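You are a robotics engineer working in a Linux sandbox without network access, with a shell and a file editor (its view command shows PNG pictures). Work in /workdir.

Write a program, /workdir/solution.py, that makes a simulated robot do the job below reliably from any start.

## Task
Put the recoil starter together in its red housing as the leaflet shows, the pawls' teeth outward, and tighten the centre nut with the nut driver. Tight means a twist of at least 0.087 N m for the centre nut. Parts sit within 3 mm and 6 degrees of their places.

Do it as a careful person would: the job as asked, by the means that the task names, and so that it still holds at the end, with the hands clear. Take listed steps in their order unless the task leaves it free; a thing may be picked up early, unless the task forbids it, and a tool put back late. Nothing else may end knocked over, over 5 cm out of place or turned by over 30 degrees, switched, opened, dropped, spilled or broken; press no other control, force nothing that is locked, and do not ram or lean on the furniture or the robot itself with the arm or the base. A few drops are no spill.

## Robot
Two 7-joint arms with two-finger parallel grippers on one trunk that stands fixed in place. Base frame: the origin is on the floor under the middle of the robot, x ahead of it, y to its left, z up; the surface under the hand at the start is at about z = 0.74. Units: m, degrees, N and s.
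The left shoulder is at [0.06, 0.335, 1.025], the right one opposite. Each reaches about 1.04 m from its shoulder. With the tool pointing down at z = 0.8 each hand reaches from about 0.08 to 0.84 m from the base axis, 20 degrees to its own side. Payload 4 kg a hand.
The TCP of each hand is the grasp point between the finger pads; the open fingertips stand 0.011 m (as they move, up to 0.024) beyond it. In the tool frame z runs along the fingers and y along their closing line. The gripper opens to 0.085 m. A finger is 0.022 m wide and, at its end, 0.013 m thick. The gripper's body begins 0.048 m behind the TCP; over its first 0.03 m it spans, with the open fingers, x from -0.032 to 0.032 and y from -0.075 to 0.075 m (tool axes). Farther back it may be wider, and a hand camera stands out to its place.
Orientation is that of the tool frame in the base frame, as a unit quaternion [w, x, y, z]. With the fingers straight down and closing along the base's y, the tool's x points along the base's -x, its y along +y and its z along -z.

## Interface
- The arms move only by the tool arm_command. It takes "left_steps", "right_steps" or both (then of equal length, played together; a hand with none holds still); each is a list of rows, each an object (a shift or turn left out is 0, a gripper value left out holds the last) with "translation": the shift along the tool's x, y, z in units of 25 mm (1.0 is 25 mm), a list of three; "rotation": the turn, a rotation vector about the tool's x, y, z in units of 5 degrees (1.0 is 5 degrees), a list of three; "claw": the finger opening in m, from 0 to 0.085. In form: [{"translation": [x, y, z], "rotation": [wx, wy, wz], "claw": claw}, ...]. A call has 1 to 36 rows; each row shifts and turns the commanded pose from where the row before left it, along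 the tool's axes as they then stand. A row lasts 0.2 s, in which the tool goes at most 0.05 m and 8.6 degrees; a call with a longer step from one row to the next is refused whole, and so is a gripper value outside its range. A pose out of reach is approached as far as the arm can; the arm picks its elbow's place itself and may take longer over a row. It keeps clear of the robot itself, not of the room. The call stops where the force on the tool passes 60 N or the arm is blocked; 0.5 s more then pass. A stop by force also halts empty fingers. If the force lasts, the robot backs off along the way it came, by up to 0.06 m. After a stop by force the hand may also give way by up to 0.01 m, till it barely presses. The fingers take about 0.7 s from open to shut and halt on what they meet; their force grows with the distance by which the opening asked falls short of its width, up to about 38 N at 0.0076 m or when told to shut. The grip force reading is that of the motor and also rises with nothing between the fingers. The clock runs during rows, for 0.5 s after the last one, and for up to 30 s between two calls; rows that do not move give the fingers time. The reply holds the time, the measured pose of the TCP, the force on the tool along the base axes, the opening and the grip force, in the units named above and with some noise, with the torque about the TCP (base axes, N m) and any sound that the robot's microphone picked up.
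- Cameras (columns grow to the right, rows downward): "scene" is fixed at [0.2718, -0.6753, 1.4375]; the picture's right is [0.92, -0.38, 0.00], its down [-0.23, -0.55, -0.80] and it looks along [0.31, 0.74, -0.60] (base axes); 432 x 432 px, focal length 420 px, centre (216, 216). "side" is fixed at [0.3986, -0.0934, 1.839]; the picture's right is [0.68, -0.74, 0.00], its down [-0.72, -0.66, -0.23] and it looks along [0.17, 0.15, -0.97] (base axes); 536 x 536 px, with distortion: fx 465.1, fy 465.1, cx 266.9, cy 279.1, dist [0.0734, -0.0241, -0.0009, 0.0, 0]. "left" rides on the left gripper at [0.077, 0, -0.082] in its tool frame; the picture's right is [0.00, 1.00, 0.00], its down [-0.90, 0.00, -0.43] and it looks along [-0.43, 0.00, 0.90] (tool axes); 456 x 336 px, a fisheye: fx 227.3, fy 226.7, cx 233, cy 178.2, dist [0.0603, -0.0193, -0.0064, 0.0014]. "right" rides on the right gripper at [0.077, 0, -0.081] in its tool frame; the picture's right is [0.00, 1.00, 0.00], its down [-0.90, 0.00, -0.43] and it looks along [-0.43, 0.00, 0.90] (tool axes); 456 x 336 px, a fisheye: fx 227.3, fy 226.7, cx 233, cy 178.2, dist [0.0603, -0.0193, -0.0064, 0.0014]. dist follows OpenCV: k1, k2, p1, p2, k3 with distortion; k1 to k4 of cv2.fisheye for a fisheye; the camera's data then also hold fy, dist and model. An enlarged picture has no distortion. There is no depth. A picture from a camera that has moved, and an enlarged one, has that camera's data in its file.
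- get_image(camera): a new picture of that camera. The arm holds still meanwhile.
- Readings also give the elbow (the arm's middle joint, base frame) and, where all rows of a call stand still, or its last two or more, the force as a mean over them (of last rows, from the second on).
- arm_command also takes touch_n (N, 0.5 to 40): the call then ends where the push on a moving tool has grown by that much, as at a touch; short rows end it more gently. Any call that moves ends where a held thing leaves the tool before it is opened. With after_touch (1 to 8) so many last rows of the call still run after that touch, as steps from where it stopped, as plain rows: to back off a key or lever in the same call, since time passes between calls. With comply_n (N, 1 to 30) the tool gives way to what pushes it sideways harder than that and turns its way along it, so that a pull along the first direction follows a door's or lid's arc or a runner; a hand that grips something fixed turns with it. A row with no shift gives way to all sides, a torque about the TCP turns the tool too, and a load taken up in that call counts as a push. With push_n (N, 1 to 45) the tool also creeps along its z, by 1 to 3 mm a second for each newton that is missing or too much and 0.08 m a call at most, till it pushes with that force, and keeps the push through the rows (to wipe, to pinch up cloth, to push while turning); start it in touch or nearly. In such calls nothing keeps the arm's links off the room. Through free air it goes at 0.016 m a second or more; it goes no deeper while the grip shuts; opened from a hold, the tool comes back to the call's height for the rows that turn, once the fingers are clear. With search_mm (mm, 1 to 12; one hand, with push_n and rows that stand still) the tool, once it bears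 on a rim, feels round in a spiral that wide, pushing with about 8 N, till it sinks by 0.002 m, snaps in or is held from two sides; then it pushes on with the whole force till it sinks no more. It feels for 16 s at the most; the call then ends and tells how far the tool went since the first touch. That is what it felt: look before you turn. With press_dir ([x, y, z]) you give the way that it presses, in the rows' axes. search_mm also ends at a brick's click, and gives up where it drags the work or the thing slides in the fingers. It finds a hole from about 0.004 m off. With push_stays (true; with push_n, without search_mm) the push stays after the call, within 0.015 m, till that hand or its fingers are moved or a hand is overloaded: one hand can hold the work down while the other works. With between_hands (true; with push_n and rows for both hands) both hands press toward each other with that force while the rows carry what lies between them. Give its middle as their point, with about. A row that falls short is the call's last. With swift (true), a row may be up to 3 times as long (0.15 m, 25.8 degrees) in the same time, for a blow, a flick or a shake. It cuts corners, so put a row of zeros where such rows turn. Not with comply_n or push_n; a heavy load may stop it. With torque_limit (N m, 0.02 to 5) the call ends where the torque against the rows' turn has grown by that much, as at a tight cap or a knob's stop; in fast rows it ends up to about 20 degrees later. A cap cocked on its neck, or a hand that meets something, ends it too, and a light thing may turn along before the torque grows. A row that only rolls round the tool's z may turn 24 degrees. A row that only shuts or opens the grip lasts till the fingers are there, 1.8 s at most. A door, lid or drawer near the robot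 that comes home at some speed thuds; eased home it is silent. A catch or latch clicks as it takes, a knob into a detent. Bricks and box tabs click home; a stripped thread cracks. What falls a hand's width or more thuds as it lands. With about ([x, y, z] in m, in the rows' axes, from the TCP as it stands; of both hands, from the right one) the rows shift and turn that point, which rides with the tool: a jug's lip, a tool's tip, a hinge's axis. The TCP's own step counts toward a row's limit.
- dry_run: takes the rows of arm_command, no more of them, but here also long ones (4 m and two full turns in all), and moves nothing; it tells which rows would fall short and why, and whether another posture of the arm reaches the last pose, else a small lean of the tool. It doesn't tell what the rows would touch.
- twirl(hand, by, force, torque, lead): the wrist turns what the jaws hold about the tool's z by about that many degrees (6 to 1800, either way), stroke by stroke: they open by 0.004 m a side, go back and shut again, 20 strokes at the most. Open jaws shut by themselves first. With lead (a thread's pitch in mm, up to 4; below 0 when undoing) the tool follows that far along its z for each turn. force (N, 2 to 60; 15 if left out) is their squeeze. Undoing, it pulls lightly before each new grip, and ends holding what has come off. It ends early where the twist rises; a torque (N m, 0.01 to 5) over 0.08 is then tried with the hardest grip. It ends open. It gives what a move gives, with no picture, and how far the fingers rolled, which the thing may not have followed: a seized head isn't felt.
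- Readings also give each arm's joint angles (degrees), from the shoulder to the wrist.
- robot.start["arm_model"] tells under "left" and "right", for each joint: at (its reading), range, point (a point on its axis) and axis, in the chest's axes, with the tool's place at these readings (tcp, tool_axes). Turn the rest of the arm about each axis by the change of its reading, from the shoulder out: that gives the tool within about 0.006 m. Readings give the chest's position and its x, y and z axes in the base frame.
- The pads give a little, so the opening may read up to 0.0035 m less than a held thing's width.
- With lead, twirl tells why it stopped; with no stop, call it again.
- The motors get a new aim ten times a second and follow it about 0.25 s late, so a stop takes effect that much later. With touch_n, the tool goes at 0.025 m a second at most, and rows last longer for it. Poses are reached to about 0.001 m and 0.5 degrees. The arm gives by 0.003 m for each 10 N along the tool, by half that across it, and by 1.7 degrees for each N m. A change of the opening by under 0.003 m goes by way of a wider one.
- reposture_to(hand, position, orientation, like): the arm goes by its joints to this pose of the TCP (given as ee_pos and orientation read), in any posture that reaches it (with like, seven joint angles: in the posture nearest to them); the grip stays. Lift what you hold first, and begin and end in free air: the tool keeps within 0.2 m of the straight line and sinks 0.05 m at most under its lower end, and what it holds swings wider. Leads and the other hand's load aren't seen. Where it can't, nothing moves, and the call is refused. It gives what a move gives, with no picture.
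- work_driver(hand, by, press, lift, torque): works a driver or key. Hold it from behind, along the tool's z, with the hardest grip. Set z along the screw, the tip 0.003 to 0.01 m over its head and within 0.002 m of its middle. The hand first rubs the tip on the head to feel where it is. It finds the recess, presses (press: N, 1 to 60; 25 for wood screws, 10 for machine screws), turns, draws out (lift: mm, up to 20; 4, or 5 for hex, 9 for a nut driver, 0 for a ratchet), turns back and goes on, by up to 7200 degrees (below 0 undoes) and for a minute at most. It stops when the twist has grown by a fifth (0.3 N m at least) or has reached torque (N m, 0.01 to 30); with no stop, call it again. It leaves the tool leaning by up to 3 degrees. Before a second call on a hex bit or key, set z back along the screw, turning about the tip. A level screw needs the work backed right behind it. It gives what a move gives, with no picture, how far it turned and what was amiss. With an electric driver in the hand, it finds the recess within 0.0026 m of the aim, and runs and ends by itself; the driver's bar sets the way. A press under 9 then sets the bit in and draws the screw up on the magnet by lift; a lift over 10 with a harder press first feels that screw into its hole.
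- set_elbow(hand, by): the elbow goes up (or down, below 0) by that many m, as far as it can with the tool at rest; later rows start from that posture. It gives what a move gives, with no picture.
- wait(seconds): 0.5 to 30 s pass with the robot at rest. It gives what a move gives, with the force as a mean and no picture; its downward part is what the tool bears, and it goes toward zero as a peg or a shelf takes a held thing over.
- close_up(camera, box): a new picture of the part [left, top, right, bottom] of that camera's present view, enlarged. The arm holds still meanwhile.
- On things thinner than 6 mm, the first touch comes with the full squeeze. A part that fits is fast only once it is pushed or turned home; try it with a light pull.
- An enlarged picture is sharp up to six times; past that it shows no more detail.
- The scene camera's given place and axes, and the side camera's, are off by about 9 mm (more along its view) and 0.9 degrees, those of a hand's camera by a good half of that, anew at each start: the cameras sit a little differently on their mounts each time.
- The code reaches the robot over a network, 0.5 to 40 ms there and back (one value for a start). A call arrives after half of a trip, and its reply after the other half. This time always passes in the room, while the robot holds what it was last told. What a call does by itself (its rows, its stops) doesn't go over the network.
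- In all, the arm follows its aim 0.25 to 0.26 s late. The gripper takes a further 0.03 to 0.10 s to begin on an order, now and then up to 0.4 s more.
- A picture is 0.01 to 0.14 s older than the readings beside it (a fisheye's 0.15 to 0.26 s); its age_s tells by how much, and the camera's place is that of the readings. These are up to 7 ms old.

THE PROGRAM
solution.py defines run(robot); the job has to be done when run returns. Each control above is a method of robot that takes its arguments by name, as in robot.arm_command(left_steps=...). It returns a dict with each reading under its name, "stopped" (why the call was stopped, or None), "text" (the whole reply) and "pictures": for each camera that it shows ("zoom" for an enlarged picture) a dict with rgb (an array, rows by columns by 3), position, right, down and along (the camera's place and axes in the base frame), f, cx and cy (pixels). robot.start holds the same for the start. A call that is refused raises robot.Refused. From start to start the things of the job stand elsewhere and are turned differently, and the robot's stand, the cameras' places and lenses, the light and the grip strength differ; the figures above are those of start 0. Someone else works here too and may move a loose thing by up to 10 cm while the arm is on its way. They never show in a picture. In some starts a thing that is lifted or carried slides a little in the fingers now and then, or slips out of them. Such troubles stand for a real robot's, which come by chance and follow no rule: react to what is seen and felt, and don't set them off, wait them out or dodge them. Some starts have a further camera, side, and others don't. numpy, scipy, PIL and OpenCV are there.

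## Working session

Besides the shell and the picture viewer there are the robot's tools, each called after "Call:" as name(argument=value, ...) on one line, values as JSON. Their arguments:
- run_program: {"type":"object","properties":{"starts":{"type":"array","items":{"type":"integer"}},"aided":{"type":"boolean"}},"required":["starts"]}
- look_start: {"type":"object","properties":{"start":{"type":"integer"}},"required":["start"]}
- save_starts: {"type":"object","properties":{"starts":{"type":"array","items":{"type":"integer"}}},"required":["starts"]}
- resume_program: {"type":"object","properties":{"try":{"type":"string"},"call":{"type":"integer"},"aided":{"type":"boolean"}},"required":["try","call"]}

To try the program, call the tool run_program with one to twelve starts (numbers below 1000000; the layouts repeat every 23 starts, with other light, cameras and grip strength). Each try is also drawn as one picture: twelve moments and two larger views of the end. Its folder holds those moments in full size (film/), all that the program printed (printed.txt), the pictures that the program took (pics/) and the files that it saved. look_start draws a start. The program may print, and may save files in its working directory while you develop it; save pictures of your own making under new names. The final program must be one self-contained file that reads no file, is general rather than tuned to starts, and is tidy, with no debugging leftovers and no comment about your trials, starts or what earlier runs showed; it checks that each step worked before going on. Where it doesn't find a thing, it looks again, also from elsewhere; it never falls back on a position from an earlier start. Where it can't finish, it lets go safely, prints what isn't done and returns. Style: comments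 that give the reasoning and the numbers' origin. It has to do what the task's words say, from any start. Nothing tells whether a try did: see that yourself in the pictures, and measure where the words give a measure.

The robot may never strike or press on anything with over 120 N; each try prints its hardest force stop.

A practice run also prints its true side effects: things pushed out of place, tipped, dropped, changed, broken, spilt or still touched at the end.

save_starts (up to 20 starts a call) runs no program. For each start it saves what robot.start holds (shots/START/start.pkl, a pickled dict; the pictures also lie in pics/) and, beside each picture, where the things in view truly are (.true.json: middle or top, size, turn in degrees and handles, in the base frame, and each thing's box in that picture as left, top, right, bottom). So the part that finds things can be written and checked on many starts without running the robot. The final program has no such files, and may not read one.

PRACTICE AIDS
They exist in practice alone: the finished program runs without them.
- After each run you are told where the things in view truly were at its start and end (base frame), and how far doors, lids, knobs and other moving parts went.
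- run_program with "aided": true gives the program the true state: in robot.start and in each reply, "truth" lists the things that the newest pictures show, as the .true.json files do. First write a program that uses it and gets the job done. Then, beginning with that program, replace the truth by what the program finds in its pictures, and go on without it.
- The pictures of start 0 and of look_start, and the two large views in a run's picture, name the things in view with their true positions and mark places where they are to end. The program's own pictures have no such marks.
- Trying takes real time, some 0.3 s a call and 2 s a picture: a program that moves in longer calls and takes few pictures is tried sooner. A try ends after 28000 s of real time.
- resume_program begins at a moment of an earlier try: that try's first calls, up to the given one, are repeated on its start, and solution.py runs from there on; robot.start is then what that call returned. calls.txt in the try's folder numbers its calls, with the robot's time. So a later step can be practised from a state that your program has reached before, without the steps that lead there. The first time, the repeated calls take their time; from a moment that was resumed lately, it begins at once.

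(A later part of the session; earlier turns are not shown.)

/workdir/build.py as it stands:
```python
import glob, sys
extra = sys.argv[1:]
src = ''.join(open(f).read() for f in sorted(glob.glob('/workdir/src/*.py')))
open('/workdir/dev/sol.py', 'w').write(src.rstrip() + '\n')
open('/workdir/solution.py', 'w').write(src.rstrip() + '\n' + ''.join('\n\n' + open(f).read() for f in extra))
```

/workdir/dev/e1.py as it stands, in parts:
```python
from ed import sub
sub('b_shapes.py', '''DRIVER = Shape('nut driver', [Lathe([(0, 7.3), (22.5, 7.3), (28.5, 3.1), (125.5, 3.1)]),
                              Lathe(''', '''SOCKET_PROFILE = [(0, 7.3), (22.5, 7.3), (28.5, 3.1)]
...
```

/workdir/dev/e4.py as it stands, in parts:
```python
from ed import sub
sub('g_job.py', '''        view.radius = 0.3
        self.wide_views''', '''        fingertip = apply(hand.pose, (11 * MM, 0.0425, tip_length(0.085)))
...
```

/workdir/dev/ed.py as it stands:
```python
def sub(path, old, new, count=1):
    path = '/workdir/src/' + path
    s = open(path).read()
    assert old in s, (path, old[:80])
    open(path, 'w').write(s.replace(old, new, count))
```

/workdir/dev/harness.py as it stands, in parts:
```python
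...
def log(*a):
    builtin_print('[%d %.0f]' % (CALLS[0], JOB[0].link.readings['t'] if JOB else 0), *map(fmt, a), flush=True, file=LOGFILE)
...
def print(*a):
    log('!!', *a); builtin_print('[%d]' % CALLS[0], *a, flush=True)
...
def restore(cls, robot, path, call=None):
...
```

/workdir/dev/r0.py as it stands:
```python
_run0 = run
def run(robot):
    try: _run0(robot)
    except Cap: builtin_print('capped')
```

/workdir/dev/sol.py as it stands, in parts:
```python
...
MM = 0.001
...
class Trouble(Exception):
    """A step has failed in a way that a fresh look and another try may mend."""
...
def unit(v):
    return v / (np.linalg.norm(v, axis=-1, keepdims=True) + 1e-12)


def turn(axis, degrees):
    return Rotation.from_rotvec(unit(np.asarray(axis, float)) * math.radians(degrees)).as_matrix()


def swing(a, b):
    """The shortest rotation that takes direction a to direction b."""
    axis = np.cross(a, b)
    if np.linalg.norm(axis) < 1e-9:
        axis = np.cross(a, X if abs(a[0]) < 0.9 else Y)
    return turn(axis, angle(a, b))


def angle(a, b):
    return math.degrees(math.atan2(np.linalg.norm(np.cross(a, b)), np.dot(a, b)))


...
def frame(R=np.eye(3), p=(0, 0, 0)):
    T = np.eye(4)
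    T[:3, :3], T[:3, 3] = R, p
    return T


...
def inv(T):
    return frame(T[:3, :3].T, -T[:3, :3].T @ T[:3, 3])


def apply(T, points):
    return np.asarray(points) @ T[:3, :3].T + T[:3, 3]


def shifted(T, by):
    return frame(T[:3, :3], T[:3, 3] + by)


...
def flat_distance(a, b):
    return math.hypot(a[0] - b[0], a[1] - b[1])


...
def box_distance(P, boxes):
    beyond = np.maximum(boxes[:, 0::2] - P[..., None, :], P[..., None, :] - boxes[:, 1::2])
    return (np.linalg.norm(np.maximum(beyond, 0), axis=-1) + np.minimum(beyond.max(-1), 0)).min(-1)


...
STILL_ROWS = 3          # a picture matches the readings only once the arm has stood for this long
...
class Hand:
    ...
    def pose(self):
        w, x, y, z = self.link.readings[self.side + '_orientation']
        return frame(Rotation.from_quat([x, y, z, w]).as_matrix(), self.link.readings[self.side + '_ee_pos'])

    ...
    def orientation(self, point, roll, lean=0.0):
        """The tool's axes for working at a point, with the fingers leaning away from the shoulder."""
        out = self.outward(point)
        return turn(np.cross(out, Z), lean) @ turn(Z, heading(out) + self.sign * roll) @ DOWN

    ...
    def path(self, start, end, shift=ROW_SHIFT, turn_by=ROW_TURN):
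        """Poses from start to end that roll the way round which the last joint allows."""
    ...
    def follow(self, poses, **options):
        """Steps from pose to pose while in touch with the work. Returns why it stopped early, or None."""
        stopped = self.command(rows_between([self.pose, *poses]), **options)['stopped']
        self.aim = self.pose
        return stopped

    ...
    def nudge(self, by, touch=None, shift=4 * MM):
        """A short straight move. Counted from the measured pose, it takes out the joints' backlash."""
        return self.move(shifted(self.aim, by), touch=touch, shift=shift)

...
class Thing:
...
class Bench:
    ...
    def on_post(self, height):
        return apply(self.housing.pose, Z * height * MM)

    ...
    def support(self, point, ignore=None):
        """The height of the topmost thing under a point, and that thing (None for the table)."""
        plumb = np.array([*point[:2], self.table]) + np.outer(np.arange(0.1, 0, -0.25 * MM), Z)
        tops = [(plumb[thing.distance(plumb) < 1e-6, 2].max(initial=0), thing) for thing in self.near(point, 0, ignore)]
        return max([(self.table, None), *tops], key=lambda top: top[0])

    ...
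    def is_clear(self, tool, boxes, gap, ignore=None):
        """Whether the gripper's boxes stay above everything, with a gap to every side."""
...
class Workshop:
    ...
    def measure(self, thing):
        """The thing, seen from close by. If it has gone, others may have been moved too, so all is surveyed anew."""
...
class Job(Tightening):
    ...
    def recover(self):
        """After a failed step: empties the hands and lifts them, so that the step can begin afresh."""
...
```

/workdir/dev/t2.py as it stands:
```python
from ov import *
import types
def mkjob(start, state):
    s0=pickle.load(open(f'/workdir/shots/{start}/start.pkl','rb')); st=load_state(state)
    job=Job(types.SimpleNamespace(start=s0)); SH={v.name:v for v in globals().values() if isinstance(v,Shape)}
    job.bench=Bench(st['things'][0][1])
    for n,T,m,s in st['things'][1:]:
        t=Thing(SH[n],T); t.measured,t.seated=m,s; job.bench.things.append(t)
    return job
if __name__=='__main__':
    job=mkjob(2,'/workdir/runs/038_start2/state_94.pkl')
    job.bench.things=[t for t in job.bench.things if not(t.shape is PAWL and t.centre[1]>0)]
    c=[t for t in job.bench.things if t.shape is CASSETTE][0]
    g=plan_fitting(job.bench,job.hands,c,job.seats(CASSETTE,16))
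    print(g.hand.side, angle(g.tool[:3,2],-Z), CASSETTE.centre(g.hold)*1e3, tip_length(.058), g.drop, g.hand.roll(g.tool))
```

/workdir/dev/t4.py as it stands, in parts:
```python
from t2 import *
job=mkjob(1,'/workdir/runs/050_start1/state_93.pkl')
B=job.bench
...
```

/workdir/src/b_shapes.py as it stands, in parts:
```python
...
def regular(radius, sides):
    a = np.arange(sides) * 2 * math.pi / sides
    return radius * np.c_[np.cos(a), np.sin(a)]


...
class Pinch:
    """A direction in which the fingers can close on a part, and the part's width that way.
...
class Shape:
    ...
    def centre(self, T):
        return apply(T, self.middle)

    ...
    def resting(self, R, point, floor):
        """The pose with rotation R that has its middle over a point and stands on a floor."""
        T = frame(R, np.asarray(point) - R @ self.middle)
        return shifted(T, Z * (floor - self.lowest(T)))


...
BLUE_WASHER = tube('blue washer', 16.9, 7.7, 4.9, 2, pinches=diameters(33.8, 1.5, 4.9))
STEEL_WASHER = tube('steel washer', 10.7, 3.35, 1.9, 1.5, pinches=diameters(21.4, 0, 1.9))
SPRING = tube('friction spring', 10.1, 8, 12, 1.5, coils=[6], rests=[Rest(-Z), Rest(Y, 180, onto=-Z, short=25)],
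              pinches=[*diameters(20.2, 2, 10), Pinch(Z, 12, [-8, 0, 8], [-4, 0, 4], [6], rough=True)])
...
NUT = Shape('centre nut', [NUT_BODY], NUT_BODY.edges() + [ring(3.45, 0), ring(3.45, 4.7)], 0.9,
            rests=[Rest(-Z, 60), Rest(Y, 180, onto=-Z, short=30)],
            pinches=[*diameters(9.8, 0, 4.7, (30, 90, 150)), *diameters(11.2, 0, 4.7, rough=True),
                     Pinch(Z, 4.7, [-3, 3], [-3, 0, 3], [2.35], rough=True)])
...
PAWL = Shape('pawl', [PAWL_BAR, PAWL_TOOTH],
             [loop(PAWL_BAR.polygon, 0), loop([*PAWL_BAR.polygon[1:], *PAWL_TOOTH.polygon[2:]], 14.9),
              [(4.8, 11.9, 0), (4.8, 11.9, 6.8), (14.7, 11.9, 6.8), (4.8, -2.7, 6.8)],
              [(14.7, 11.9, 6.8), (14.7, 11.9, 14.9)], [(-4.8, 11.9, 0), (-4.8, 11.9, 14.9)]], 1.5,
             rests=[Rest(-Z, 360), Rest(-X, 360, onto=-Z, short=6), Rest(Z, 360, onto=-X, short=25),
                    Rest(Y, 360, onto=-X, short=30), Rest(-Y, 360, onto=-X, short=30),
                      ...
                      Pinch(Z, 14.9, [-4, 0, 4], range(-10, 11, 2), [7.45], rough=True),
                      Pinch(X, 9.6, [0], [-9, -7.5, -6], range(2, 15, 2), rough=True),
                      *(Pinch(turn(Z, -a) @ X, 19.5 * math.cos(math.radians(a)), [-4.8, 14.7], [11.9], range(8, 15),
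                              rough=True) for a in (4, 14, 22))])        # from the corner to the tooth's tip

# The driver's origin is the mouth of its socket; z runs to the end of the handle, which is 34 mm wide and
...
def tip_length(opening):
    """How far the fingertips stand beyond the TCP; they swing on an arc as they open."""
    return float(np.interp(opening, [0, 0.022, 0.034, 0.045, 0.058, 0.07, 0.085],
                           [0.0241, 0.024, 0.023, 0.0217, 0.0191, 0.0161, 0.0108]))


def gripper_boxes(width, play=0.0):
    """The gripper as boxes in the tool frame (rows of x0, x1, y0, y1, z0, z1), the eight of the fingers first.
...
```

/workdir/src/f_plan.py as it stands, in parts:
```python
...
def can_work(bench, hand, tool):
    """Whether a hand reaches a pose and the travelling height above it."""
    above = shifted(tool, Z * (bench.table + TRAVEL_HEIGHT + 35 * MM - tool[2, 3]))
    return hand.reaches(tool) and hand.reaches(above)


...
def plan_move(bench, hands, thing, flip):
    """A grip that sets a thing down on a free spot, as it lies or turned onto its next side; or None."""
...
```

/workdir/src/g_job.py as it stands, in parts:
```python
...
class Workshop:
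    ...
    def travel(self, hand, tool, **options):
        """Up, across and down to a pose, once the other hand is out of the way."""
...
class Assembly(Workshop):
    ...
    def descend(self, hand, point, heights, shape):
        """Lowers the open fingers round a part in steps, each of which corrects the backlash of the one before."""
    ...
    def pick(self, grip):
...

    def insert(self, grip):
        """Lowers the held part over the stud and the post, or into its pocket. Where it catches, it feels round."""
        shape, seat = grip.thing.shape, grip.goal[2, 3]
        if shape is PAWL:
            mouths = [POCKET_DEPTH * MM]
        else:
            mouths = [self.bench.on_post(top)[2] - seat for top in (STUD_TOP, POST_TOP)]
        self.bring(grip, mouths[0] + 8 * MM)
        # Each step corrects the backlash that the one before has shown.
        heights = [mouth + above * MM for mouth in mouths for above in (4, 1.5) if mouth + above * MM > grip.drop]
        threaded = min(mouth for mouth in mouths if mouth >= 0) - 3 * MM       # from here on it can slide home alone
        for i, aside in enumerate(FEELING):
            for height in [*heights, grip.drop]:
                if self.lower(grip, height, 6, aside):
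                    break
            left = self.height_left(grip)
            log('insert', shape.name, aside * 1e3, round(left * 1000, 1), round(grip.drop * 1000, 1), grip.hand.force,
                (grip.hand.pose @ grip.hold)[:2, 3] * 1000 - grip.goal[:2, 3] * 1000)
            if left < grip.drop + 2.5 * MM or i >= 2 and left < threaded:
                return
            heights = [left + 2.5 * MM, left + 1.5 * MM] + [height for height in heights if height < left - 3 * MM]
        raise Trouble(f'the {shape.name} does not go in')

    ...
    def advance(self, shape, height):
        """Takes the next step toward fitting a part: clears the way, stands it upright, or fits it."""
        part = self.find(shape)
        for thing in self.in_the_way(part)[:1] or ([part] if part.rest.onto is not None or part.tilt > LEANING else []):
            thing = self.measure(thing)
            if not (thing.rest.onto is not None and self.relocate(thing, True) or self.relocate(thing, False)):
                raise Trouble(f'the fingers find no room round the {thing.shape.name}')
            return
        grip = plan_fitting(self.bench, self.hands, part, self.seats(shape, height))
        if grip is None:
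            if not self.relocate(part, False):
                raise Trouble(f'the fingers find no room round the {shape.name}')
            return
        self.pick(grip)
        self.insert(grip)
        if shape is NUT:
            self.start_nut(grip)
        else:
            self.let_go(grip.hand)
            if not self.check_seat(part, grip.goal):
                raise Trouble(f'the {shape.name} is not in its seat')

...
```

```bash
cd /workdir; cat >> src/f_plan.py <<'EOF'


def plan_drag(bench, hands, thing):
    """For a thing that leaves the fingers no room: how the shut fingertips can bear on it and slide it clear.

    Returns (hand, tool, shift), or None."""
    skin, floor = thing.skin(), bench.support(thing.centre, thing)[0]
    walls = np.vstack([other.skin() for other in bench.things if other is not thing])
    walls = cKDTree(walls[walls[:, 2] > thing.bottom + 2 * MM, :2])

    def room(shift):
        return min(walls.query((skin + shift)[:, :2])[0].min(), 0.03)       # more than that is of no use

    def is_open(shift):
        rim = thing.centre + shift + np.c_[regular(0.7 * thing.shape.radius, 6), np.zeros(6)]
        floors = [bench.support(point, thing)[0] for point in rim]
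        return (np.ptp(floors) < MM and max(floors) < floor + MM
                and all(room(s * shift) > min(room(0), 2 * MM) - 0.5 * MM for s in np.linspace(0, 1, 12)))

    shifts = [length * MM * turn(Z, a) @ X for length in (15, 25, 35) for a in range(0, 360, 20)]
    shifts = sorted(filter(is_open, shifts), key=lambda shift: 0.2 * np.linalg.norm(shift) - room(shift))
    crown = skin[skin[:, 2] > skin[:, 2].max() - MM].mean(0)
    offsets = sorted(itertools.product(range(-9, 10, 3), (-4, 0, 4), [0]), key=np.linalg.norm)
    for shift, offset, hand, roll in itertools.product(shifts[:4], offsets, hands, range(30, 210, 15)):
        tool = frame(hand.orientation(crown, roll), crown + tip_length(0) * Z) @ frame(p=np.array(offset) * MM)
        if all(can_work(bench, hand, T) and bench.is_clear(T, gripper_boxes(0), 2 * MM, thing)
               for T in (shifted(tool, s * shift) for s in (0, 0.5, 1))):
            return hand, tool, shift
    return None
EOF
python3 - <<'EOF'
import sys; sys.path.insert(0,'/workdir/dev')
from ed import sub
sub('b_shapes.py', """                      Pinch(X, 9.6, [0], [-9, -7.5, -6], range(2, 15, 2), rough=True),
                      *(Pinch(turn(Z, -a) @ X, 19.5 * math.cos(math.radians(a)), [-4.8, 14.7], [11.9], range(8, 15),
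                              rough=True) for a in (4, 14, 22))])        # from the corner to the tooth's tip
""", """                      Pinch(X, 9.6, [0], [-9, -7.5, -6], range(2, 15, 2), rough=True)])
""")
sub('g_job.py', '''    def insert(self, grip):
''', '''    def drag(self, thing):
        """Slides a hemmed-in part clear under the shut fingertips, which grip it better than the floor does."""
        plan = plan_drag(self.bench, self.hands, thing)
        if plan is None:
            raise Trouble(f'the fingers find no room round the {thing.shape.name}')
        hand, tool, shift = plan
        log('drag', thing.shape.name, hand.side, shift * 1e3, (tool[:3, 3] - thing.centre) * 1e3, hand.roll(tool))
        self.travel(hand, shifted(tool, 40 * MM * Z), opening=0, still=STILL_ROWS)
        thing.measured = False
        self.descend(hand, tool[:3, 3], [15 * MM, 4 * MM], thing.shape)
        start = hand.pose
        hand.follow([shifted(start, s * shift) for s in (0, 0, 0, 0, *np.linspace(0, 1, 14))], push_n=3)
        log('  dragged', (hand.pose[:3, 3] - tool[:3, 3]) * 1e3, hand.force)
        thing.pose = shifted(thing.pose, 0.7 * shift)       # it may have lagged behind
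        hand.nudge(10 * MM * Z)

    def insert(self, grip):
''')
sub('g_job.py', """                raise Trouble(f'the fingers find no room round the {thing.shape.name}')
            return
        grip = plan_fitting""", """                self.drag(thing)
            return
        grip = plan_fitting""")
sub('g_job.py', """                raise Trouble(f'the fingers find no room round the {shape.name}')
            return
        self.pick(grip)""", """                self.drag(part)
            return
        self.pick(grip)""")
EOF
python3 build.py dev/harness.py dev/r0.py; cat > dev/t5.py <<'EOF'
from t2 import *
import time
job=mkjob(1,'/workdir/runs/050_start1/state_93.pkl')
B=job.bench; post=B.on_post(0)
B.things=[t for t in B.things if not(t.shape is PAWL and t.centre[1]>0)]
rng=np.random.default_rng(int(sys.argv[1]) if len(sys.argv)>1 else 0)
for i in range(24):
    shape=[PAWL,PAWL,NUT,SPRING,STEEL_WASHER,BLUE_WASHER][i%6]
    rest=shape.rests[rng.integers(len(shape.rests))]; R=turn(Z,rng.uniform(0,360))@swing(rest.down,-Z)
    a=rng.uniform(0,360); u=turn(Z,a)@X
    for r in np.arange(.078,.03,-.001):
        t=Thing(shape,shape.resting(R,post+r*u,B.table+.016))
        if np.hypot(*(t.skin()-post)[:,:2].T).max()<.0795-rng.uniform(0,.004): break
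    B.things.append(t); t0=time.time()
    g=(rest.onto is not None and plan_move(B,job.hands,t,True)) or plan_move(B,job.hands,t,False); t1=time.time()
    d=plan_drag(B,job.hands,t); t2=time.time()
    out=''
    if d:
        t.pose=shifted(t.pose,d[2]); g2=(rest.onto is not None and plan_move(B,job.hands,t,True)) or plan_move(B,job.hands,t,False)
        out=f'shift {np.linalg.norm(d[2])*1e3:.0f} inward {-unit(d[2])@u:.2f} off {flat_distance(d[1][:3,3],t.centre-d[2])*1e3:.1f} then grip {bool(g2)}'
    print(shape.name,shape.rests.index(rest),'r %.0f'%(r*1e3),'grip',bool(g),'%.0fs'%(t1-t0),'drag',bool(d),'%.1fs'%(t2-t1),out,flush=True)
    B.things.remove(t)
EOF
cd dev; OMP_NUM_THREADS=1 timeout 560 python3 t5.py
```

```text
pawl 5 r 62 grip False 4s drag True 0.2s shift 25 inward 0.82 off 6.7 then grip True
pawl 4 r 69 grip False 7s drag True 0.2s shift 25 inward 1.00 off 1.7 then grip True
centre nut 1 r 73 grip False 9s drag True 1.1s shift 35 inward 0.86 off 9.8 then grip True
friction spring 0 r 68 grip True 6s drag True 0.6s shift 25 inward 0.99 off 5.0 then grip True
steel washer 0 r 68 grip True 0s drag True 0.3s shift 25 inward 0.99 off 3.0 then grip False
blue washer 0 r 59 grip True 1s drag True 0.3s shift 15 inward 0.99 off 0.0 then grip True
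pawl 0 r 64 grip True 0s drag True 0.2s shift 25 inward 0.85 off 2.6 then grip True
pawl 5 r 60 grip True 2s drag True 0.4s shift 25 inward 0.82 off 4.5 then grip True
centre nut 0 r 70 grip True 4s drag True 0.7s shift 25 inward 0.99 off 6.0 then grip True
friction spring 0 r 68 grip True 5s drag True 0.5s shift 25 inward 0.99 off 5.0 then grip True
steel washer 0 r 67 grip True 0s drag True 0.3s shift 25 inward 0.95 off 3.0 then grip False
blue washer 0 r 59 grip True 1s drag True 0.3s shift 15 inward 1.00 off 0.0 then grip True
pawl 4 r 67 grip False 10s drag True 0.2s shift 25 inward 0.98 off 1.7 then grip True
pawl 4 r 67 grip True 5s drag True 0.2s shift 25 inward 0.96 off 1.7 then grip True
centre nut 1 r 72 grip False 8s drag True 1.0s shift 35 inward 0.87 off 8.8 then grip True
friction spring 1 r 65 grip False 10s drag True 0.2s shift 35 inward 0.82 off 2.7 then grip True
steel washer 0 r 67 grip True 0s drag True 0.3s shift 25 inward 0.96 off 3.0 then grip False
blue washer 0 r 58 grip True 1s drag True 0.2s shift 15 inward 1.00 off 0.0 then grip True
pawl 3 r 66 grip False 9s drag True 0.3s shift 25 inward 0.99 off 1.8 then grip True
pawl 5 r 62 grip True 4s drag True 0.2s shift 25 inward 0.90 off 6.7 then grip True
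centre nut 0 r 74 grip False 9s drag True 2.7s shift 25 inward 0.99 off 9.9 then grip True
friction spring 1 r 66 grip False 10s drag True 0.3s shift 25 inward 0.95 off 2.6 then grip True
steel washer 0 r 68 grip True 0s drag True 0.4s shift 25 inward 1.00 off 5.0 then grip False
blue washer 0 r 61 grip True 1s drag True 0.3s shift 15 inward 0.99 off 0.0 then grip True
```

```bash
cd /workdir; cp runs/050_start1/state_93.pkl dev/s1_93.pkl; cat > dev/r18.py <<'EOF'
def run(robot):
    job = restore(Job, robot, '/workdir/dev/s1_93.pkl', 106); B = job.bench
    p = [t for t in B.things if t.shape is PAWL and t.centre[1] > 0][0]
    p.pose = shifted(p.pose, [-0.02, -0.003, 0]); p.measured = False
    others = [t for t in B.things if t.shape in (PAWL, SPRING, NUT) and t is not p]
    for t in [p] + others:
        try:
            t = job.measure(t); a = t.centre
            job.drag(t); t = job.measure(t)
            print('moved', t.shape.name, (t.centre - a) * 1e3, t.shape.rests.index(t.rest))
        except Trouble as e:
            print(e); job.recover()
EOF
python3 build.py dev/harness.py dev/r18.py
```

```text
(no output)
```

Call:
resume_program(try="050_start1", call=106, aided=true)

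```text
start 1: the program ran to its end; ended at 367 s after 39 calls; force stops 0; side effects: none; picture: runs/051_start1/film.png
truly, at the start (base frame, m): spring cassette middle [0.736, 0.31, 0.746], turned 110.0 degrees; blue thrust washer middle [0.552, -0.082, 0.766], turned -89.0 degrees; rope reel middle [0.571, 0.352, 0.755], turned 123.0 degrees; orange pawl middle [0.712, -0.044, 0.747], turned -137.0 degrees; orange pawl middle [0.538, 0.155, 0.763], turned -128.0 degrees; friction spring middle [0.466, 0.049, 0.758], turned -16.0 degrees; guide plate middle [0.736, -0.209, 0.746], turned -115.0 degrees; steel washer middle [0.553, -0.142, 0.765], turned -89.0 degrees; centre nut middle [0.413, 0.052, 0.742], turned 137.0 degrees; starter parts holder middle [0.503, -0.142, 0.752], turned -89.0 degrees; nut driver middle [0.728, 0.135, 0.755], turned -80.0 degrees
truly, at the end (base frame, m): spring cassette middle [0.736, 0.31, 0.746], turned 110.0 degrees; blue thrust washer middle [0.552, -0.082, 0.766], turned -89.0 degrees; rope reel middle [0.571, 0.352, 0.755], turned 123.0 degrees; orange pawl middle [0.712, -0.044, 0.747], turned -137.0 degrees; orange pawl middle [0.533, 0.136, 0.763], turned -59.0 degrees; friction spring middle [0.442, 0.049, 0.75], turned -91.0 degrees; guide plate middle [0.736, -0.209, 0.746], turned -115.0 degrees; steel washer middle [0.553, -0.142, 0.765], turned -89.0 degrees; centre nut middle [0.404, 0.055, 0.742], turned 137.0 degrees; starter parts holder middle [0.503, -0.142, 0.752], turned -89.0 degrees; nut driver middle [0.728, 0.135, 0.755], turned -80.0 degrees
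[122] moved pawl [24.08 -0.04  0.  ] 0
[122] the fingers find no room round the pawl
[135] moved friction spring [-23.9    0.14  -7.93] 1
[145] moved centre nut [-9.49  3.32  0.  ] 0
```

```bash
cd /workdir; cut -c1-220 runs/051_start1/log.txt
```

```text
[110 308] inspect pawl 0.86 [0.5092, 0.1365, 0.7634] 0 0 [([0.712, -0.044, 0.747], -137.0, 0), ([0.509, 0.136, 0.763], -59.0, 0)] 
[110 308] drag pawl left [25.  0.  0.] [ 0.34  2.61 31.55] 105.0
[117 324]   dragged [24.89 -0.05 -0.19] [-1.1 -0.7  2.9]
[122 331] inspect pawl 0.87 [0.5332, 0.1365, 0.7634] 0 0 [([0.712, -0.044, 0.747], -137.0, 0), ([0.533, 0.136, 0.763], -59.0, 0)] 
[122 331] !! moved pawl [24.08 -0.04  0.  ] 0
[122 331] !! the fingers find no room round the pawl
[124 336] drag friction spring left [-25.   0.   0.] [ 0.06  0.   30.1 ] 30.0
[130 346]   dragged [-26.65  -0.95  -0.89] [-0.6 -0.7  2.2]
[135 351] inspect friction spring 0.7 [0.4421, 0.0493, 0.7501] 1 0 [([0.442, 0.049, 0.75], -91.0, 90)] 
[135 351] !! moved friction spring [-23.9    0.14  -7.93] 1
[135 351] drag centre nut left [-14.1    5.13   0.  ] [-0.02 -0.02 26.45] 30.0
[140 361]   dragged [-12.71   4.33  -0.19] [-0.2  0.   3.2]
[145 367] inspect centre nut 0.71 [0.4036, 0.0554, 0.7423] 0 0 [([0.404, 0.055, 0.742], 137.0, 0)] 
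[145 367] !! moved centre nut [-9.49  3.32  0.  ] 0
```

```bash
cd /workdir; python3 - <<'EOF'
import sys; sys.path.insert(0,'/workdir/dev')
from ed import sub
sub('f_plan.py', "    skin, floor = thing.skin(), bench.support(thing.centre, thing)[0]\n", "    skin, boxes = thing.skin(), gripper_boxes(0)\n")
sub('f_plan.py', """        floors = [bench.support(point, thing)[0] for point in rim]
        return (np.ptp(floors) < MM and max(floors) < floor + MM
""", """        return (all(abs(bench.support(point, thing)[0] - thing.bottom) < 2 * MM for point in rim)
""")
sub('f_plan.py', """    for shift, offset, hand, roll in itertools.product(shifts[:4], offsets, hands, range(30, 210, 15)):
        tool = frame(hand.orientation(crown, roll), crown + tip_length(0) * Z) @ frame(p=np.array(offset) * MM)
        if all(can_work(bench, hand, T) and bench.is_clear(T, gripper_boxes(0), 2 * MM, thing)
""", """    for shift, lean, offset, hand, roll in itertools.product(shifts[:4], (0, 14), offsets, hands, range(30, 210, 15)):
        tool = frame(hand.orientation(crown, roll, lean), crown) @ frame(p=np.array(offset) * MM - tip_length(0) * Z)
        tool = shifted(tool, -Z * box_distance(apply(inv(tool), skin), boxes).min())        # till it just touches
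        if all(can_work(bench, hand, T) and bench.is_clear(T, boxes, 2 * MM, thing)
""")
EOF
python3 build.py dev/harness.py dev/r0.py; cd dev; cat > t6.py <<'EOF'
from t2 import *
job=mkjob(1,'/workdir/runs/050_start1/state_93.pkl'); B=job.bench
for t in B.things:
    if t.shape.pinches:
        d=plan_drag(B,job.hands,t); print(t.shape.name, d and (d[0].side, (d[2]*1e3).round(), angle(d[1][:3,2],-Z), ((apply(d[1],[0,0,.0241])-t.centre)*1e3).round(1)))
EOF
OMP_NUM_THREADS=1 python3 t6.py
```

```text
rope reel ('left', array([15.,  0.,  0.]), 0.0, array([-0. ,  0. ,  2.3]))
guide plate ('right', array([15.,  0.,  0.]), 0.0, array([ 0., -0.,  6.]))
spring cassette ('left', array([15.,  0.,  0.]), 0.0, array([ 0., -0.,  6.]))
blue washer None
steel washer None
pawl ('right', array([15.,  0.,  0.]), 13.999999999986, array([2.6, 0.2, 8.8]))
pawl ('right', array([  7., -13.,   0.]), 0.0, array([2.5, 0.7, 7.5]))
friction spring ('right', array([  6., -34.,   0.]), 0.0, array([0.1, 0. , 6. ]))
centre nut ('right', array([ 3., 15.,  0.]), 0.0, array([-0. , -0. ,  2.4]))
```

Call:
run_program(starts=[1,0,24], aided=true)

```text
start 1: the program ran to its end; ended at 978 s after 487 calls; force stops 0; side effects: none; picture: runs/052_start1/film.png
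truly, at the start (base frame, m): spring cassette middle [0.736, 0.31, 0.746], turned 110.0 degrees; blue thrust washer middle [0.552, -0.082, 0.766], turned -89.0 degrees; rope reel middle [0.571, 0.352, 0.755], turned 123.0 degrees; orange pawl middle [0.712, -0.044, 0.747], turned -137.0 degrees; orange pawl middle [0.538, 0.155, 0.763], turned -128.0 degrees; friction spring middle [0.466, 0.049, 0.758], turned -16.0 degrees; guide plate middle [0.736, -0.209, 0.746], turned -115.0 degrees; steel washer middle [0.553, -0.142, 0.765], turned -89.0 degrees; centre nut middle [0.413, 0.052, 0.742], turned 137.0 degrees; starter parts holder middle [0.503, -0.142, 0.752], turned -89.0 degrees; nut driver middle [0.728, 0.135, 0.755], turned -80.0 degrees
truly, at the end (base frame, m): spring cassette middle [0.555, 0.099, 0.762], turned 79.0 degrees; blue thrust washer middle [0.556, 0.1, 0.77], turned -81.0 degrees; rope reel middle [0.555, 0.101, 0.788], turned 88.0 degrees; orange pawl middle [0.557, 0.132, 0.805], turned 89.0 degrees; orange pawl middle [0.554, 0.069, 0.805], turned -91.0 degrees; friction spring middle [0.555, 0.101, 0.808], turned 11.0 degrees; guide plate middle [0.555, 0.101, 0.82], turned -105.0 degrees; steel washer middle [0.555, 0.1, 0.827], turned -51.0 degrees; centre nut middle [0.555, 0.1, 0.83], turned -7.0 degrees
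[483] The starter is assembled and its nut is tight.

start 0: the program ran to its end; ended at 1394 s after 662 calls; force stops 0; side effects: none; picture: runs/052_start0/film.png
truly, at the start (base frame, m): spring cassette middle [0.786, 0.215, 0.746], turned -82.0 degrees; blue thrust washer middle [0.606, -0.195, 0.766], turned -96.0 degrees; rope reel middle [0.55, 0.326, 0.755], turned 129.0 degrees; orange pawl middle [0.548, -0.09, 0.747], turned -138.0 degrees; orange pawl middle [0.467, -0.045, 0.759], turned 25.0 degrees; friction spring middle [0.722, -0.149, 0.746], turned -138.0 degrees; guide plate middle [0.745, -0.275, 0.746], turned -115.0 degrees; steel washer middle [0.599, -0.255, 0.765], turned -96.0 degrees; starter parts holder middle [0.55, -0.25, 0.752], turned -96.0 degrees
truly, at the end (base frame, m): spring cassette middle [0.555, 0.05, 0.762], turned -101.0 degrees; blue thrust washer middle [0.556, 0.05, 0.77], turned -79.0 degrees; rope reel middle [0.555, 0.051, 0.787], turned 89.0 degrees; orange pawl middle [0.554, 0.019, 0.805], turned -92.0 degrees; orange pawl middle [0.555, 0.082, 0.805], turned 88.0 degrees; friction spring middle [0.555, 0.05, 0.808], turned -170.0 degrees; guide plate middle [0.556, 0.05, 0.82], turned -96.0 degrees; steel washer middle [0.555, 0.049, 0.827], turned -56.0 degrees; centre nut middle [0.555, 0.05, 0.83], turned 148.0 degrees; starter parts holder middle [0.55, -0.25, 0.752], turned -96.0 degrees
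[271] Trying again, as the left hand stopped in row 12 (left hand): the held thing left the tool; the commanded pose is now the measured one.
[342] Trying again, as the rope reel was not where it was thought to be.
[658] The starter is assembled and its nut is tight.

start 24: the program ran to its end; ended at 929 s after 447 calls; force stops 0; side effects: none; picture: runs/052_start24/film.png
truly, at the start (base frame, m): spring cassette middle [0.736, 0.31, 0.746], turned 110.0 degrees; blue thrust washer middle [0.552, -0.082, 0.766], turned -89.0 degrees; rope reel middle [0.571, 0.352, 0.755], turned 123.0 degrees; orange pawl middle [0.712, -0.044, 0.747], turned -137.0 degrees; orange pawl middle [0.538, 0.155, 0.763], turned -128.0 degrees; friction spring middle [0.466, 0.049, 0.758], turned -16.0 degrees; guide plate middle [0.736, -0.209, 0.746], turned -115.0 degrees; steel washer middle [0.553, -0.142, 0.765], turned -89.0 degrees; centre nut middle [0.413, 0.052, 0.742], turned 137.0 degrees; starter parts holder middle [0.503, -0.142, 0.752], turned -89.0 degrees
truly, at the end (base frame, m): spring cassette middle [0.555, 0.1, 0.762], turned 87.0 degrees; blue thrust washer middle [0.555, 0.1, 0.77], turned -70.0 degrees; rope reel middle [0.555, 0.101, 0.788], turned 88.0 degrees; orange pawl middle [0.556, 0.133, 0.805], turned 88.0 degrees; orange pawl middle [0.553, 0.069, 0.805], turned -92.0 degrees; friction spring middle [0.554, 0.1, 0.808], turned 5.0 degrees; guide plate middle [0.555, 0.1, 0.82], turned -99.0 degrees; steel washer middle [0.555, 0.1, 0.827], turned -71.0 degrees; centre nut middle [0.555, 0.1, 0.83], turned -16.0 degrees
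[443] The starter is assembled and its nut is tight.
```

```bash
cd /workdir; grep -E "drag|relocate" runs/052_start{1,24}/log.txt | cut -c1-200; grep -n -A42 "held thing left" runs/052_start0/log.txt | grep -v "^[0-9]*-      " | cut -c1-230 | head -50; for s in 050_start2 050_start9 050_start11 052_start1 052_start0 052_start24; do echo $s $(grep -E "\] try " runs/$s/log.txt | awk '{printf "%s/%s ", substr($4,1,1), substr($5,1,1)}') $(grep -E "\] reel " runs/$s/log.txt | awk '{printf "%s ", $5}'); done
```

```text
runs/052_start1/log.txt:[93 236] drag pawl left [  7.5  -12.99   0.  ] [ 2.56  0.58 31.55] 75.0
runs/052_start1/log.txt:[98 253]   dragged [  6.9  -12.47  -0.13] [0.5 1.  3.9]
runs/052_start1/log.txt:[103 259] relocate pawl False left [0.5097, 0.2618, 0.74]
runs/052_start1/log.txt:[184 367] relocate pawl False right [0.6759, -0.065, 0.74]
runs/052_start24/log.txt:[93 244] drag pawl left [  7.5  -12.99   0.  ] [ 2.57  0.56 31.55] 75.0
runs/052_start24/log.txt:[98 261]   dragged [  7.95 -12.58  -0.28] [0.  0.3 4.2]
runs/052_start24/log.txt:[103 267] relocate pawl False left [0.5095, 0.2616, 0.7401]
runs/052_start24/log.txt:[177 366] relocate pawl False right [0.6757, -0.0552, 0.7401]
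93:[271 531]   stop arm_command stopped in row 12 (left hand): the held thing left the tool; the commanded pose is now the measured one
94:[271 531] !! Trying again, as the left hand stopped in row 12 (left hand): the held thing left the tool; the commanded pose is now the measured one.
95-[276 538] seat rope reel 0.08 [-0.74  0.38 -1.46] 0.7 -0.6 [0.0, 0.0] [([0.548, 0.218, 0.762], 116.0, 6)]
96-[281 543]   leaning? 0.14 0.2 18 [0.5541, 0.052, 0.8271]
97-[281 543] inspect rope reel 0.0 [0.5609, 0.047, 0.8004] 0 3 [([0.548, 0.218, 0.762], 116.0, 6)] 
98-[312 594] confirm holder [2.9  1.05 2.08 0.66]
99-[317 631] inspect rope reel 0.86 [0.5481, 0.2174, 0.7613] 0 6 [([0.548, 0.218, 0.762], 116.0, 6)] 
100-[322 650] inspect guide plate 0.92 [0.7453, -0.2752, 0.7458] 0 0 [([0.745, -0.275, 0.746], -115.0, 0)] 
101-[322 650] confirm nut driver [2.09]
102-[326 662] inspect steel washer 0.86 [0.5997, -0.2549, 0.7645] 0 0 [([0.599, -0.255, 0.765], -96.0, 0)] 
103-[330 684] inspect pawl 0.88 [0.5483, -0.0903, 0.7472] 0 0 [([0.548, -0.09, 0.747], -138.0, 0), ([0.467, -0.045, 0.759], 25.0, 0)] 
104-[334 712]   leaning? 0.64 0.67 1 [0.4669, -0.0458, 0.7586]
105-[334 712] inspect pawl 0.64 [0.4675, -0.0454, 0.7592] 0 0 [([0.548, -0.09, 0.747], -138.0, 0), ([0.467, -0.045, 0.759], 25.0, 0)] 
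106-[338 746] inspect friction spring 0.84 [0.7219, -0.1493, 0.7458] 0 0 [([0.722, -0.149, 0.746], -138.0, 0)] 
107-[342 755] inspect centre nut 0.74 [0.77, -0.1263, 0.7421] 0 0 [([0.77, -0.126, 0.742], -126.0, 0)] 
108-[342 755] stock 
122-[342 755] !! Trying again, as the rope reel was not where it was thought to be.
123-[347 764] hover rope reel 0.79 [-0.17  0.16  0.  ]
124-[352 770] grip rope reel [-0.49 -0.35 -0.09] 0.9
125-[354 773] inhand rope reel 0.8 [0.47 0.17 1.92] [-0.61 -0.41 -0.53] [0.5539, 0.0499, 0.8556] [([0.554, 0.05, 0.856], 92.0, 1)]
126-[360 781] insert rope reel [0. 0.] 0.5 0.0 [-0.1  0.3 -0.7] [-0.75 -0.43]
127-[366 789] seat rope reel 0.84 [-0.62 -0.1   0.26] 0.9 -0.3 [0.0, 0.0] [([0.554, 0.05, 0.788], 92.0, 0)]
128-[366 789] CHECKPOINT 10 cpu 393
129-[366 789] relocate pawl False left [0.7042, 0.1647, 0.7398]
130-[368 795] hover pawl 0.9 [-0.14 -0.22 -0.  ]
131-[374 801] grip pawl [0.8732, -0.0762, 0.7742] 0.6
132-[376 805] inhand pawl 0.84 [-0.29  0.03 -0.06] [ 0.45 -1.02 -2.87] [0.706, 0.1595, 0.7626] [([0.706, 0.16, 0.763], -81.0, 6), ([0.467, -0.045, 0.759], 25.0, 0)]
133-[379 809]   stop arm_command stopped in row 1 (left hand): the force on the tool changed 
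134-[384 816] hover pawl 0.88 [-0.32  0.15 -0.  ]
135-[388 820] grip pawl [ 0.67  0.07 -0.51] 0.0
136-[390 824] inhand pawl 0.78 [-0.39  0.08  0.28] [ 0.27  0.07 -0.44] [0.5533, 0.0823, 0.8182] [([0.704, 0.16, 0.747], -84.0, 0), ([0.553, 0.082, 0.819], 92.0, 0)]
050_start2 T/F T/F T/F T/T 1.7 -4.0
050_start9 T/F T/F T/F T/T -0.9 3.4 -3.1
050_start11 T/F T/F T/T -3.2 3.3 -0.5
052_start1 T/F T/F T/F T/T -3.3 3.5 -5.1 -2.1
052_start0 T/F T/F T/F T/T -0.9 3.6 -1.4
052_start24 T/F T/F T/T -0.6 3.1 -1.7
```

```bash
cd /workdir; cat final.py; python3 final.py /tmp/fin.py; awk 'length>120{print FILENAME": "FNR": "length}' /tmp/fin.py | wc -l; awk 'length>125{print FNR": "$0}' /tmp/fin.py; wc -l /tmp/fin.py
```

```text
"""Builds the final solution.py from src/: strips the development-only statements."""
import ast, glob, builtins, sys
src = ''.join(open(f).read() for f in sorted(glob.glob('/workdir/src/*.py'))).rstrip() + '\n'
drop = set()
for node in ast.walk(ast.parse(src)):
    text = ast.get_source_segment(src, node) if isinstance(node, (ast.Expr, ast.Assign)) else ''
    if text.startswith(('log(', 'keep_survey(', 'checkpoint(', 'trace.append(', 'trace = ', 'thing.merit = ')):
        drop |= set(range(node.lineno, node.end_lineno + 1))
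out = ''.join(l for i, l in enumerate(src.splitlines(True), 1) if i not in drop)
tree = ast.parse(out)
# names that are used but never bound, and bound but never used
bound, used, attrs = set(dir(builtins)), set(), set()
for n in ast.walk(tree):
    if isinstance(n, ast.Name): (used if isinstance(n.ctx, ast.Load) else bound).add(n.id)
    elif isinstance(n, (ast.FunctionDef, ast.ClassDef)): bound.add(n.name)
    elif isinstance(n, ast.arg): bound.add(n.arg)
    elif isinstance(n, ast.alias): bound.add((n.asname or n.name).split('.')[0])
    elif isinstance(n, ast.ExceptHandler) and n.name: bound.add(n.name)
    elif isinstance(n, ast.Attribute) and isinstance(n.ctx, ast.Load): attrs.add(n.attr)
print('unbound:', used - bound)
print('unused:', bound - set(dir(builtins)) - used - attrs - {'run', '_', '__init__'})
print('attributes set only:', {n.attr for n in ast.walk(tree) if isinstance(n, ast.Attribute) and isinstance(n.ctx, ast.Store)} - attrs)
for f in ast.walk(tree):
    if isinstance(f, ast.FunctionDef):
        names = [n for n in ast.walk(f) if isinstance(n, ast.Name)]
        idle = ({n.id for n in names if isinstance(n.ctx, ast.Store)} | {a.arg for a in f.args.args}) - {n.id for n in names if isinstance(n.ctx, ast.Load)} - {'_', 'self'}
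        if idle: print('idle in', f.name, idle)
print('long lines:', [i for i, l in enumerate(out.splitlines(), 1) if len(l) > 125], 'lines', out.count('\n'))
open(sys.argv[1] if sys.argv[1:] else '/workdir/solution.py', 'w').write(out)
unbound: set()
unused: set()
attributes set only: set()
long lines: [1092, 1131, 1312, 1386, 1519, 1560, 1938, 2075] lines 2190
17
1092:         if support and (support.shape is LEAFLET or not lost and (support.shape is DRIVER or support.shape.radius < shape.radius)):
1131:                     yield novelty(shape, T, view, known, tolerance) + standout(shape, T, view) - 0.4 * max(beside, 0), T, view
1312:         ways = [(pinch, turn(axis, whole - rest.short) @ rest.down) for pinch, _ in ways for axis in (pinch.axis, -pinch.axis)
1386:         hand.follow(hand.path(hand.aim, above) + [shifted(above, 0.025 * k * (Z - hand.outward(above[:3, 3]))) for k in (1, 2, 3)])
1519:             elif same := [t for t in former if t.shape is shape and t.measured and flat_distance(t.centre, thing.centre) < 4 * MM]:
1560:         found = self.inspect_driver(thing) if thing.shape is DRIVER else self.inspect(thing.shape, thing.centre, 25 * MM, True)
1938:         grip = plan_driver(self.bench, self.hands, driver, driver.pose if self.driver_home is None else self.driver_home, slants)
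2075:             hand.move(shifted(hand.aim, max(0.0, high[2, 3] - 0.1 - hand.aim[2, 3]) * Z - 0.04 * hand.outward(hand.aim[:3, 3])))
2190 /tmp/fin.py
```

Call:
run_program(starts=[12,13,14,15])

```text
start 12: the program ran to its end; ended at 1050 s after 504 calls; force stops 0; side effects: none; picture: runs/053_start12/film.png
truly, at the start (base frame, m): spring cassette middle [0.736, 0.262, 0.746], turned -93.0 degrees; blue thrust washer middle [0.58, -0.158, 0.766], turned -90.0 degrees; rope reel middle [0.536, 0.296, 0.755], turned 180.0 degrees; orange pawl middle [0.667, -0.138, 0.747], turned 120.0 degrees; orange pawl middle [0.532, -0.342, 0.747], turned 133.0 degrees; friction spring middle [0.523, -0.06, 0.758], turned 164.0 degrees; guide plate middle [0.793, -0.203, 0.746], turned 82.0 degrees; steel washer middle [0.58, -0.218, 0.765], turned -90.0 degrees; starter parts holder middle [0.53, -0.217, 0.752], turned -90.0 degrees
truly, at the end (base frame, m): spring cassette middle [0.555, 0.05, 0.762], turned -110.0 degrees; blue thrust washer middle [0.554, 0.05, 0.77], turned -76.0 degrees; rope reel middle [0.555, 0.051, 0.787], turned 87.0 degrees; orange pawl middle [0.554, 0.019, 0.805], turned -94.0 degrees; orange pawl middle [0.557, 0.083, 0.805], turned 87.0 degrees; friction spring middle [0.554, 0.05, 0.808], turned 119.0 degrees; guide plate middle [0.555, 0.051, 0.82], turned 93.0 degrees; steel washer middle [0.555, 0.05, 0.827], turned -36.0 degrees; centre nut middle [0.555, 0.05, 0.83], turned -115.0 degrees; starter parts holder middle [0.53, -0.217, 0.752], turned -90.0 degrees
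[273] Trying again, as the fingers lost the nut: the grip shut on nothing.
[279] Trying again, as the nut is not on the stud.
[292] Trying again, as the fingers did not close on the centre nut as planned.
[500] The starter is assembled and its nut is tight.

start 13: the program ran to its end; ended at 1112 s after 514 calls; force stops 0; side effects: none; picture: runs/053_start13/film.png
truly, at the start (base frame, m): spring cassette middle [0.778, 0.345, 0.746], turned 88.0 degrees; blue thrust washer middle [0.661, -0.027, 0.766], turned -86.0 degrees; rope reel middle [0.614, 0.443, 0.755], turned 169.0 degrees; orange pawl middle [0.634, 0.265, 0.759], turned 133.0 degrees; orange pawl middle [0.597, -0.259, 0.747], turned -113.0 degrees; friction spring middle [0.791, -0.142, 0.746], turned 175.0 degrees; guide plate middle [0.807, -0.011, 0.746], turned 98.0 degrees; steel washer middle [0.665, -0.087, 0.765], turned -86.0 degrees; starter parts holder middle [0.616, -0.091, 0.752], turned -86.0 degrees
truly, at the end (base frame, m): spring cassette middle [0.605, 0.151, 0.762], turned 64.0 degrees; blue thrust washer middle [0.605, 0.15, 0.77], turned -74.0 degrees; rope reel middle [0.604, 0.15, 0.788], turned 89.0 degrees; orange pawl middle [0.605, 0.182, 0.805], turned 90.0 degrees; orange pawl middle [0.604, 0.118, 0.805], turned -91.0 degrees; friction spring middle [0.604, 0.15, 0.808], turned -146.0 degrees; guide plate middle [0.605, 0.15, 0.82], turned 103.0 degrees; steel washer middle [0.605, 0.15, 0.827], turned -56.0 degrees; centre nut middle [0.605, 0.15, 0.83], turned 41.0 degrees
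[138] Trying again, as the rope reel is no longer where it was.
[180] Trying again, as the rope reel was not where it was thought to be.
[510] The starter is assembled and its nut is tight.

start 14: the program ran to its end; ended at 1694 s after 761 calls; force stops 0; side effects: none; picture: runs/053_start14/film.png
truly, at the start (base frame, m): spring cassette middle [0.666, 0.162, 0.746], turned -105.0 degrees; blue thrust washer middle [0.714, -0.295, 0.766], turned -94.0 degrees; rope reel middle [0.75, 0.304, 0.755], turned -102.0 degrees; orange pawl middle [0.519, -0.395, 0.747], turned 74.0 degrees; orange pawl middle [0.599, -0.395, 0.763], turned 65.0 degrees; friction spring middle [0.66, -0.443, 0.762], turned -67.0 degrees; guide plate middle [0.841, -0.385, 0.746], turned -61.0 degrees; steel washer middle [0.71, -0.355, 0.765], turned -94.0 degrees
truly, at the end (base frame, m): spring cassette middle [0.656, -0.05, 0.762], turned -124.0 degrees; blue thrust washer middle [0.656, -0.05, 0.77], turned -95.0 degrees; rope reel middle [0.655, -0.051, 0.788], turned -87.0 degrees; orange pawl middle [0.653, -0.019, 0.805], turned 94.0 degrees; orange pawl middle [0.656, -0.083, 0.805], turned -87.0 degrees; friction spring middle [0.654, -0.05, 0.809], turned -57.0 degrees; guide plate middle [0.655, -0.05, 0.821], turned -31.0 degrees; steel washer middle [0.655, -0.051, 0.828], turned -69.0 degrees; starter parts holder middle [0.661, -0.352, 0.752], turned -94.0 degrees
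[122] Trying again, as the right hand stopped in row 7 (right hand): the held thing left the tool; the commanded pose is now the measured one.
[168] Trying again, as the blue washer was not where it was thought to be.
[449] Trying again, as the right hand stopped in row 5 (right hand): the held thing left the tool; the commanded pose is now the measured one.
[485] Trying again, as the right hand stopped in row 2 (right hand): the held thing left the tool; the commanded pose is now the measured one.
[486] Trying again, as the right hand fell short.
[681] Trying again, as the right hand stopped in row 4 (right hand): the held thing left the tool; the commanded pose is now the measured one.
[757] Gave up, as it failed again and again. Not done: tightening the nut, putting the driver back, lining the reel up.

start 15: the program ran to its end; ended at 915 s after 428 calls; force stops 0; side effects: none; picture: runs/053_start15/film.png
truly, at the start (base frame, m): spring cassette middle [0.451, 0.017, 0.746], turned -111.0 degrees; blue thrust washer middle [0.624, -0.305, 0.766], turned -88.0 degrees; rope reel middle [0.603, 0.246, 0.755], turned 148.0 degrees; orange pawl middle [0.588, -0.416, 0.763], turned -4.0 degrees; orange pawl middle [0.722, -0.328, 0.747], turned 66.0 degrees; friction spring middle [0.776, -0.37, 0.747], turned 47.0 degrees; guide plate middle [0.815, -0.352, 0.746], turned -37.0 degrees; steel washer middle [0.626, -0.365, 0.765], turned -88.0 degrees; centre nut middle [0.516, -0.358, 0.758], turned 68.0 degrees; starter parts holder middle [0.576, -0.367, 0.752], turned -88.0 degrees
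truly, at the end (base frame, m): spring cassette middle [0.605, -0.05, 0.762], turned -120.0 degrees; blue thrust washer middle [0.604, -0.05, 0.77], turned -70.0 degrees; rope reel middle [0.604, -0.05, 0.788], turned 88.0 degrees; orange pawl middle [0.605, -0.018, 0.805], turned 88.0 degrees; orange pawl middle [0.603, -0.081, 0.805], turned -92.0 degrees; friction spring middle [0.605, -0.049, 0.808], turned 92.0 degrees; guide plate middle [0.606, -0.05, 0.82], turned -32.0 degrees; steel washer middle [0.605, -0.049, 0.827], turned -63.0 degrees; centre nut middle [0.605, -0.05, 0.83], turned -22.0 degrees; starter parts holder middle [0.576, -0.367, 0.752], turned -88.0 degrees
[424] The starter is assembled and its nut is tight.
```

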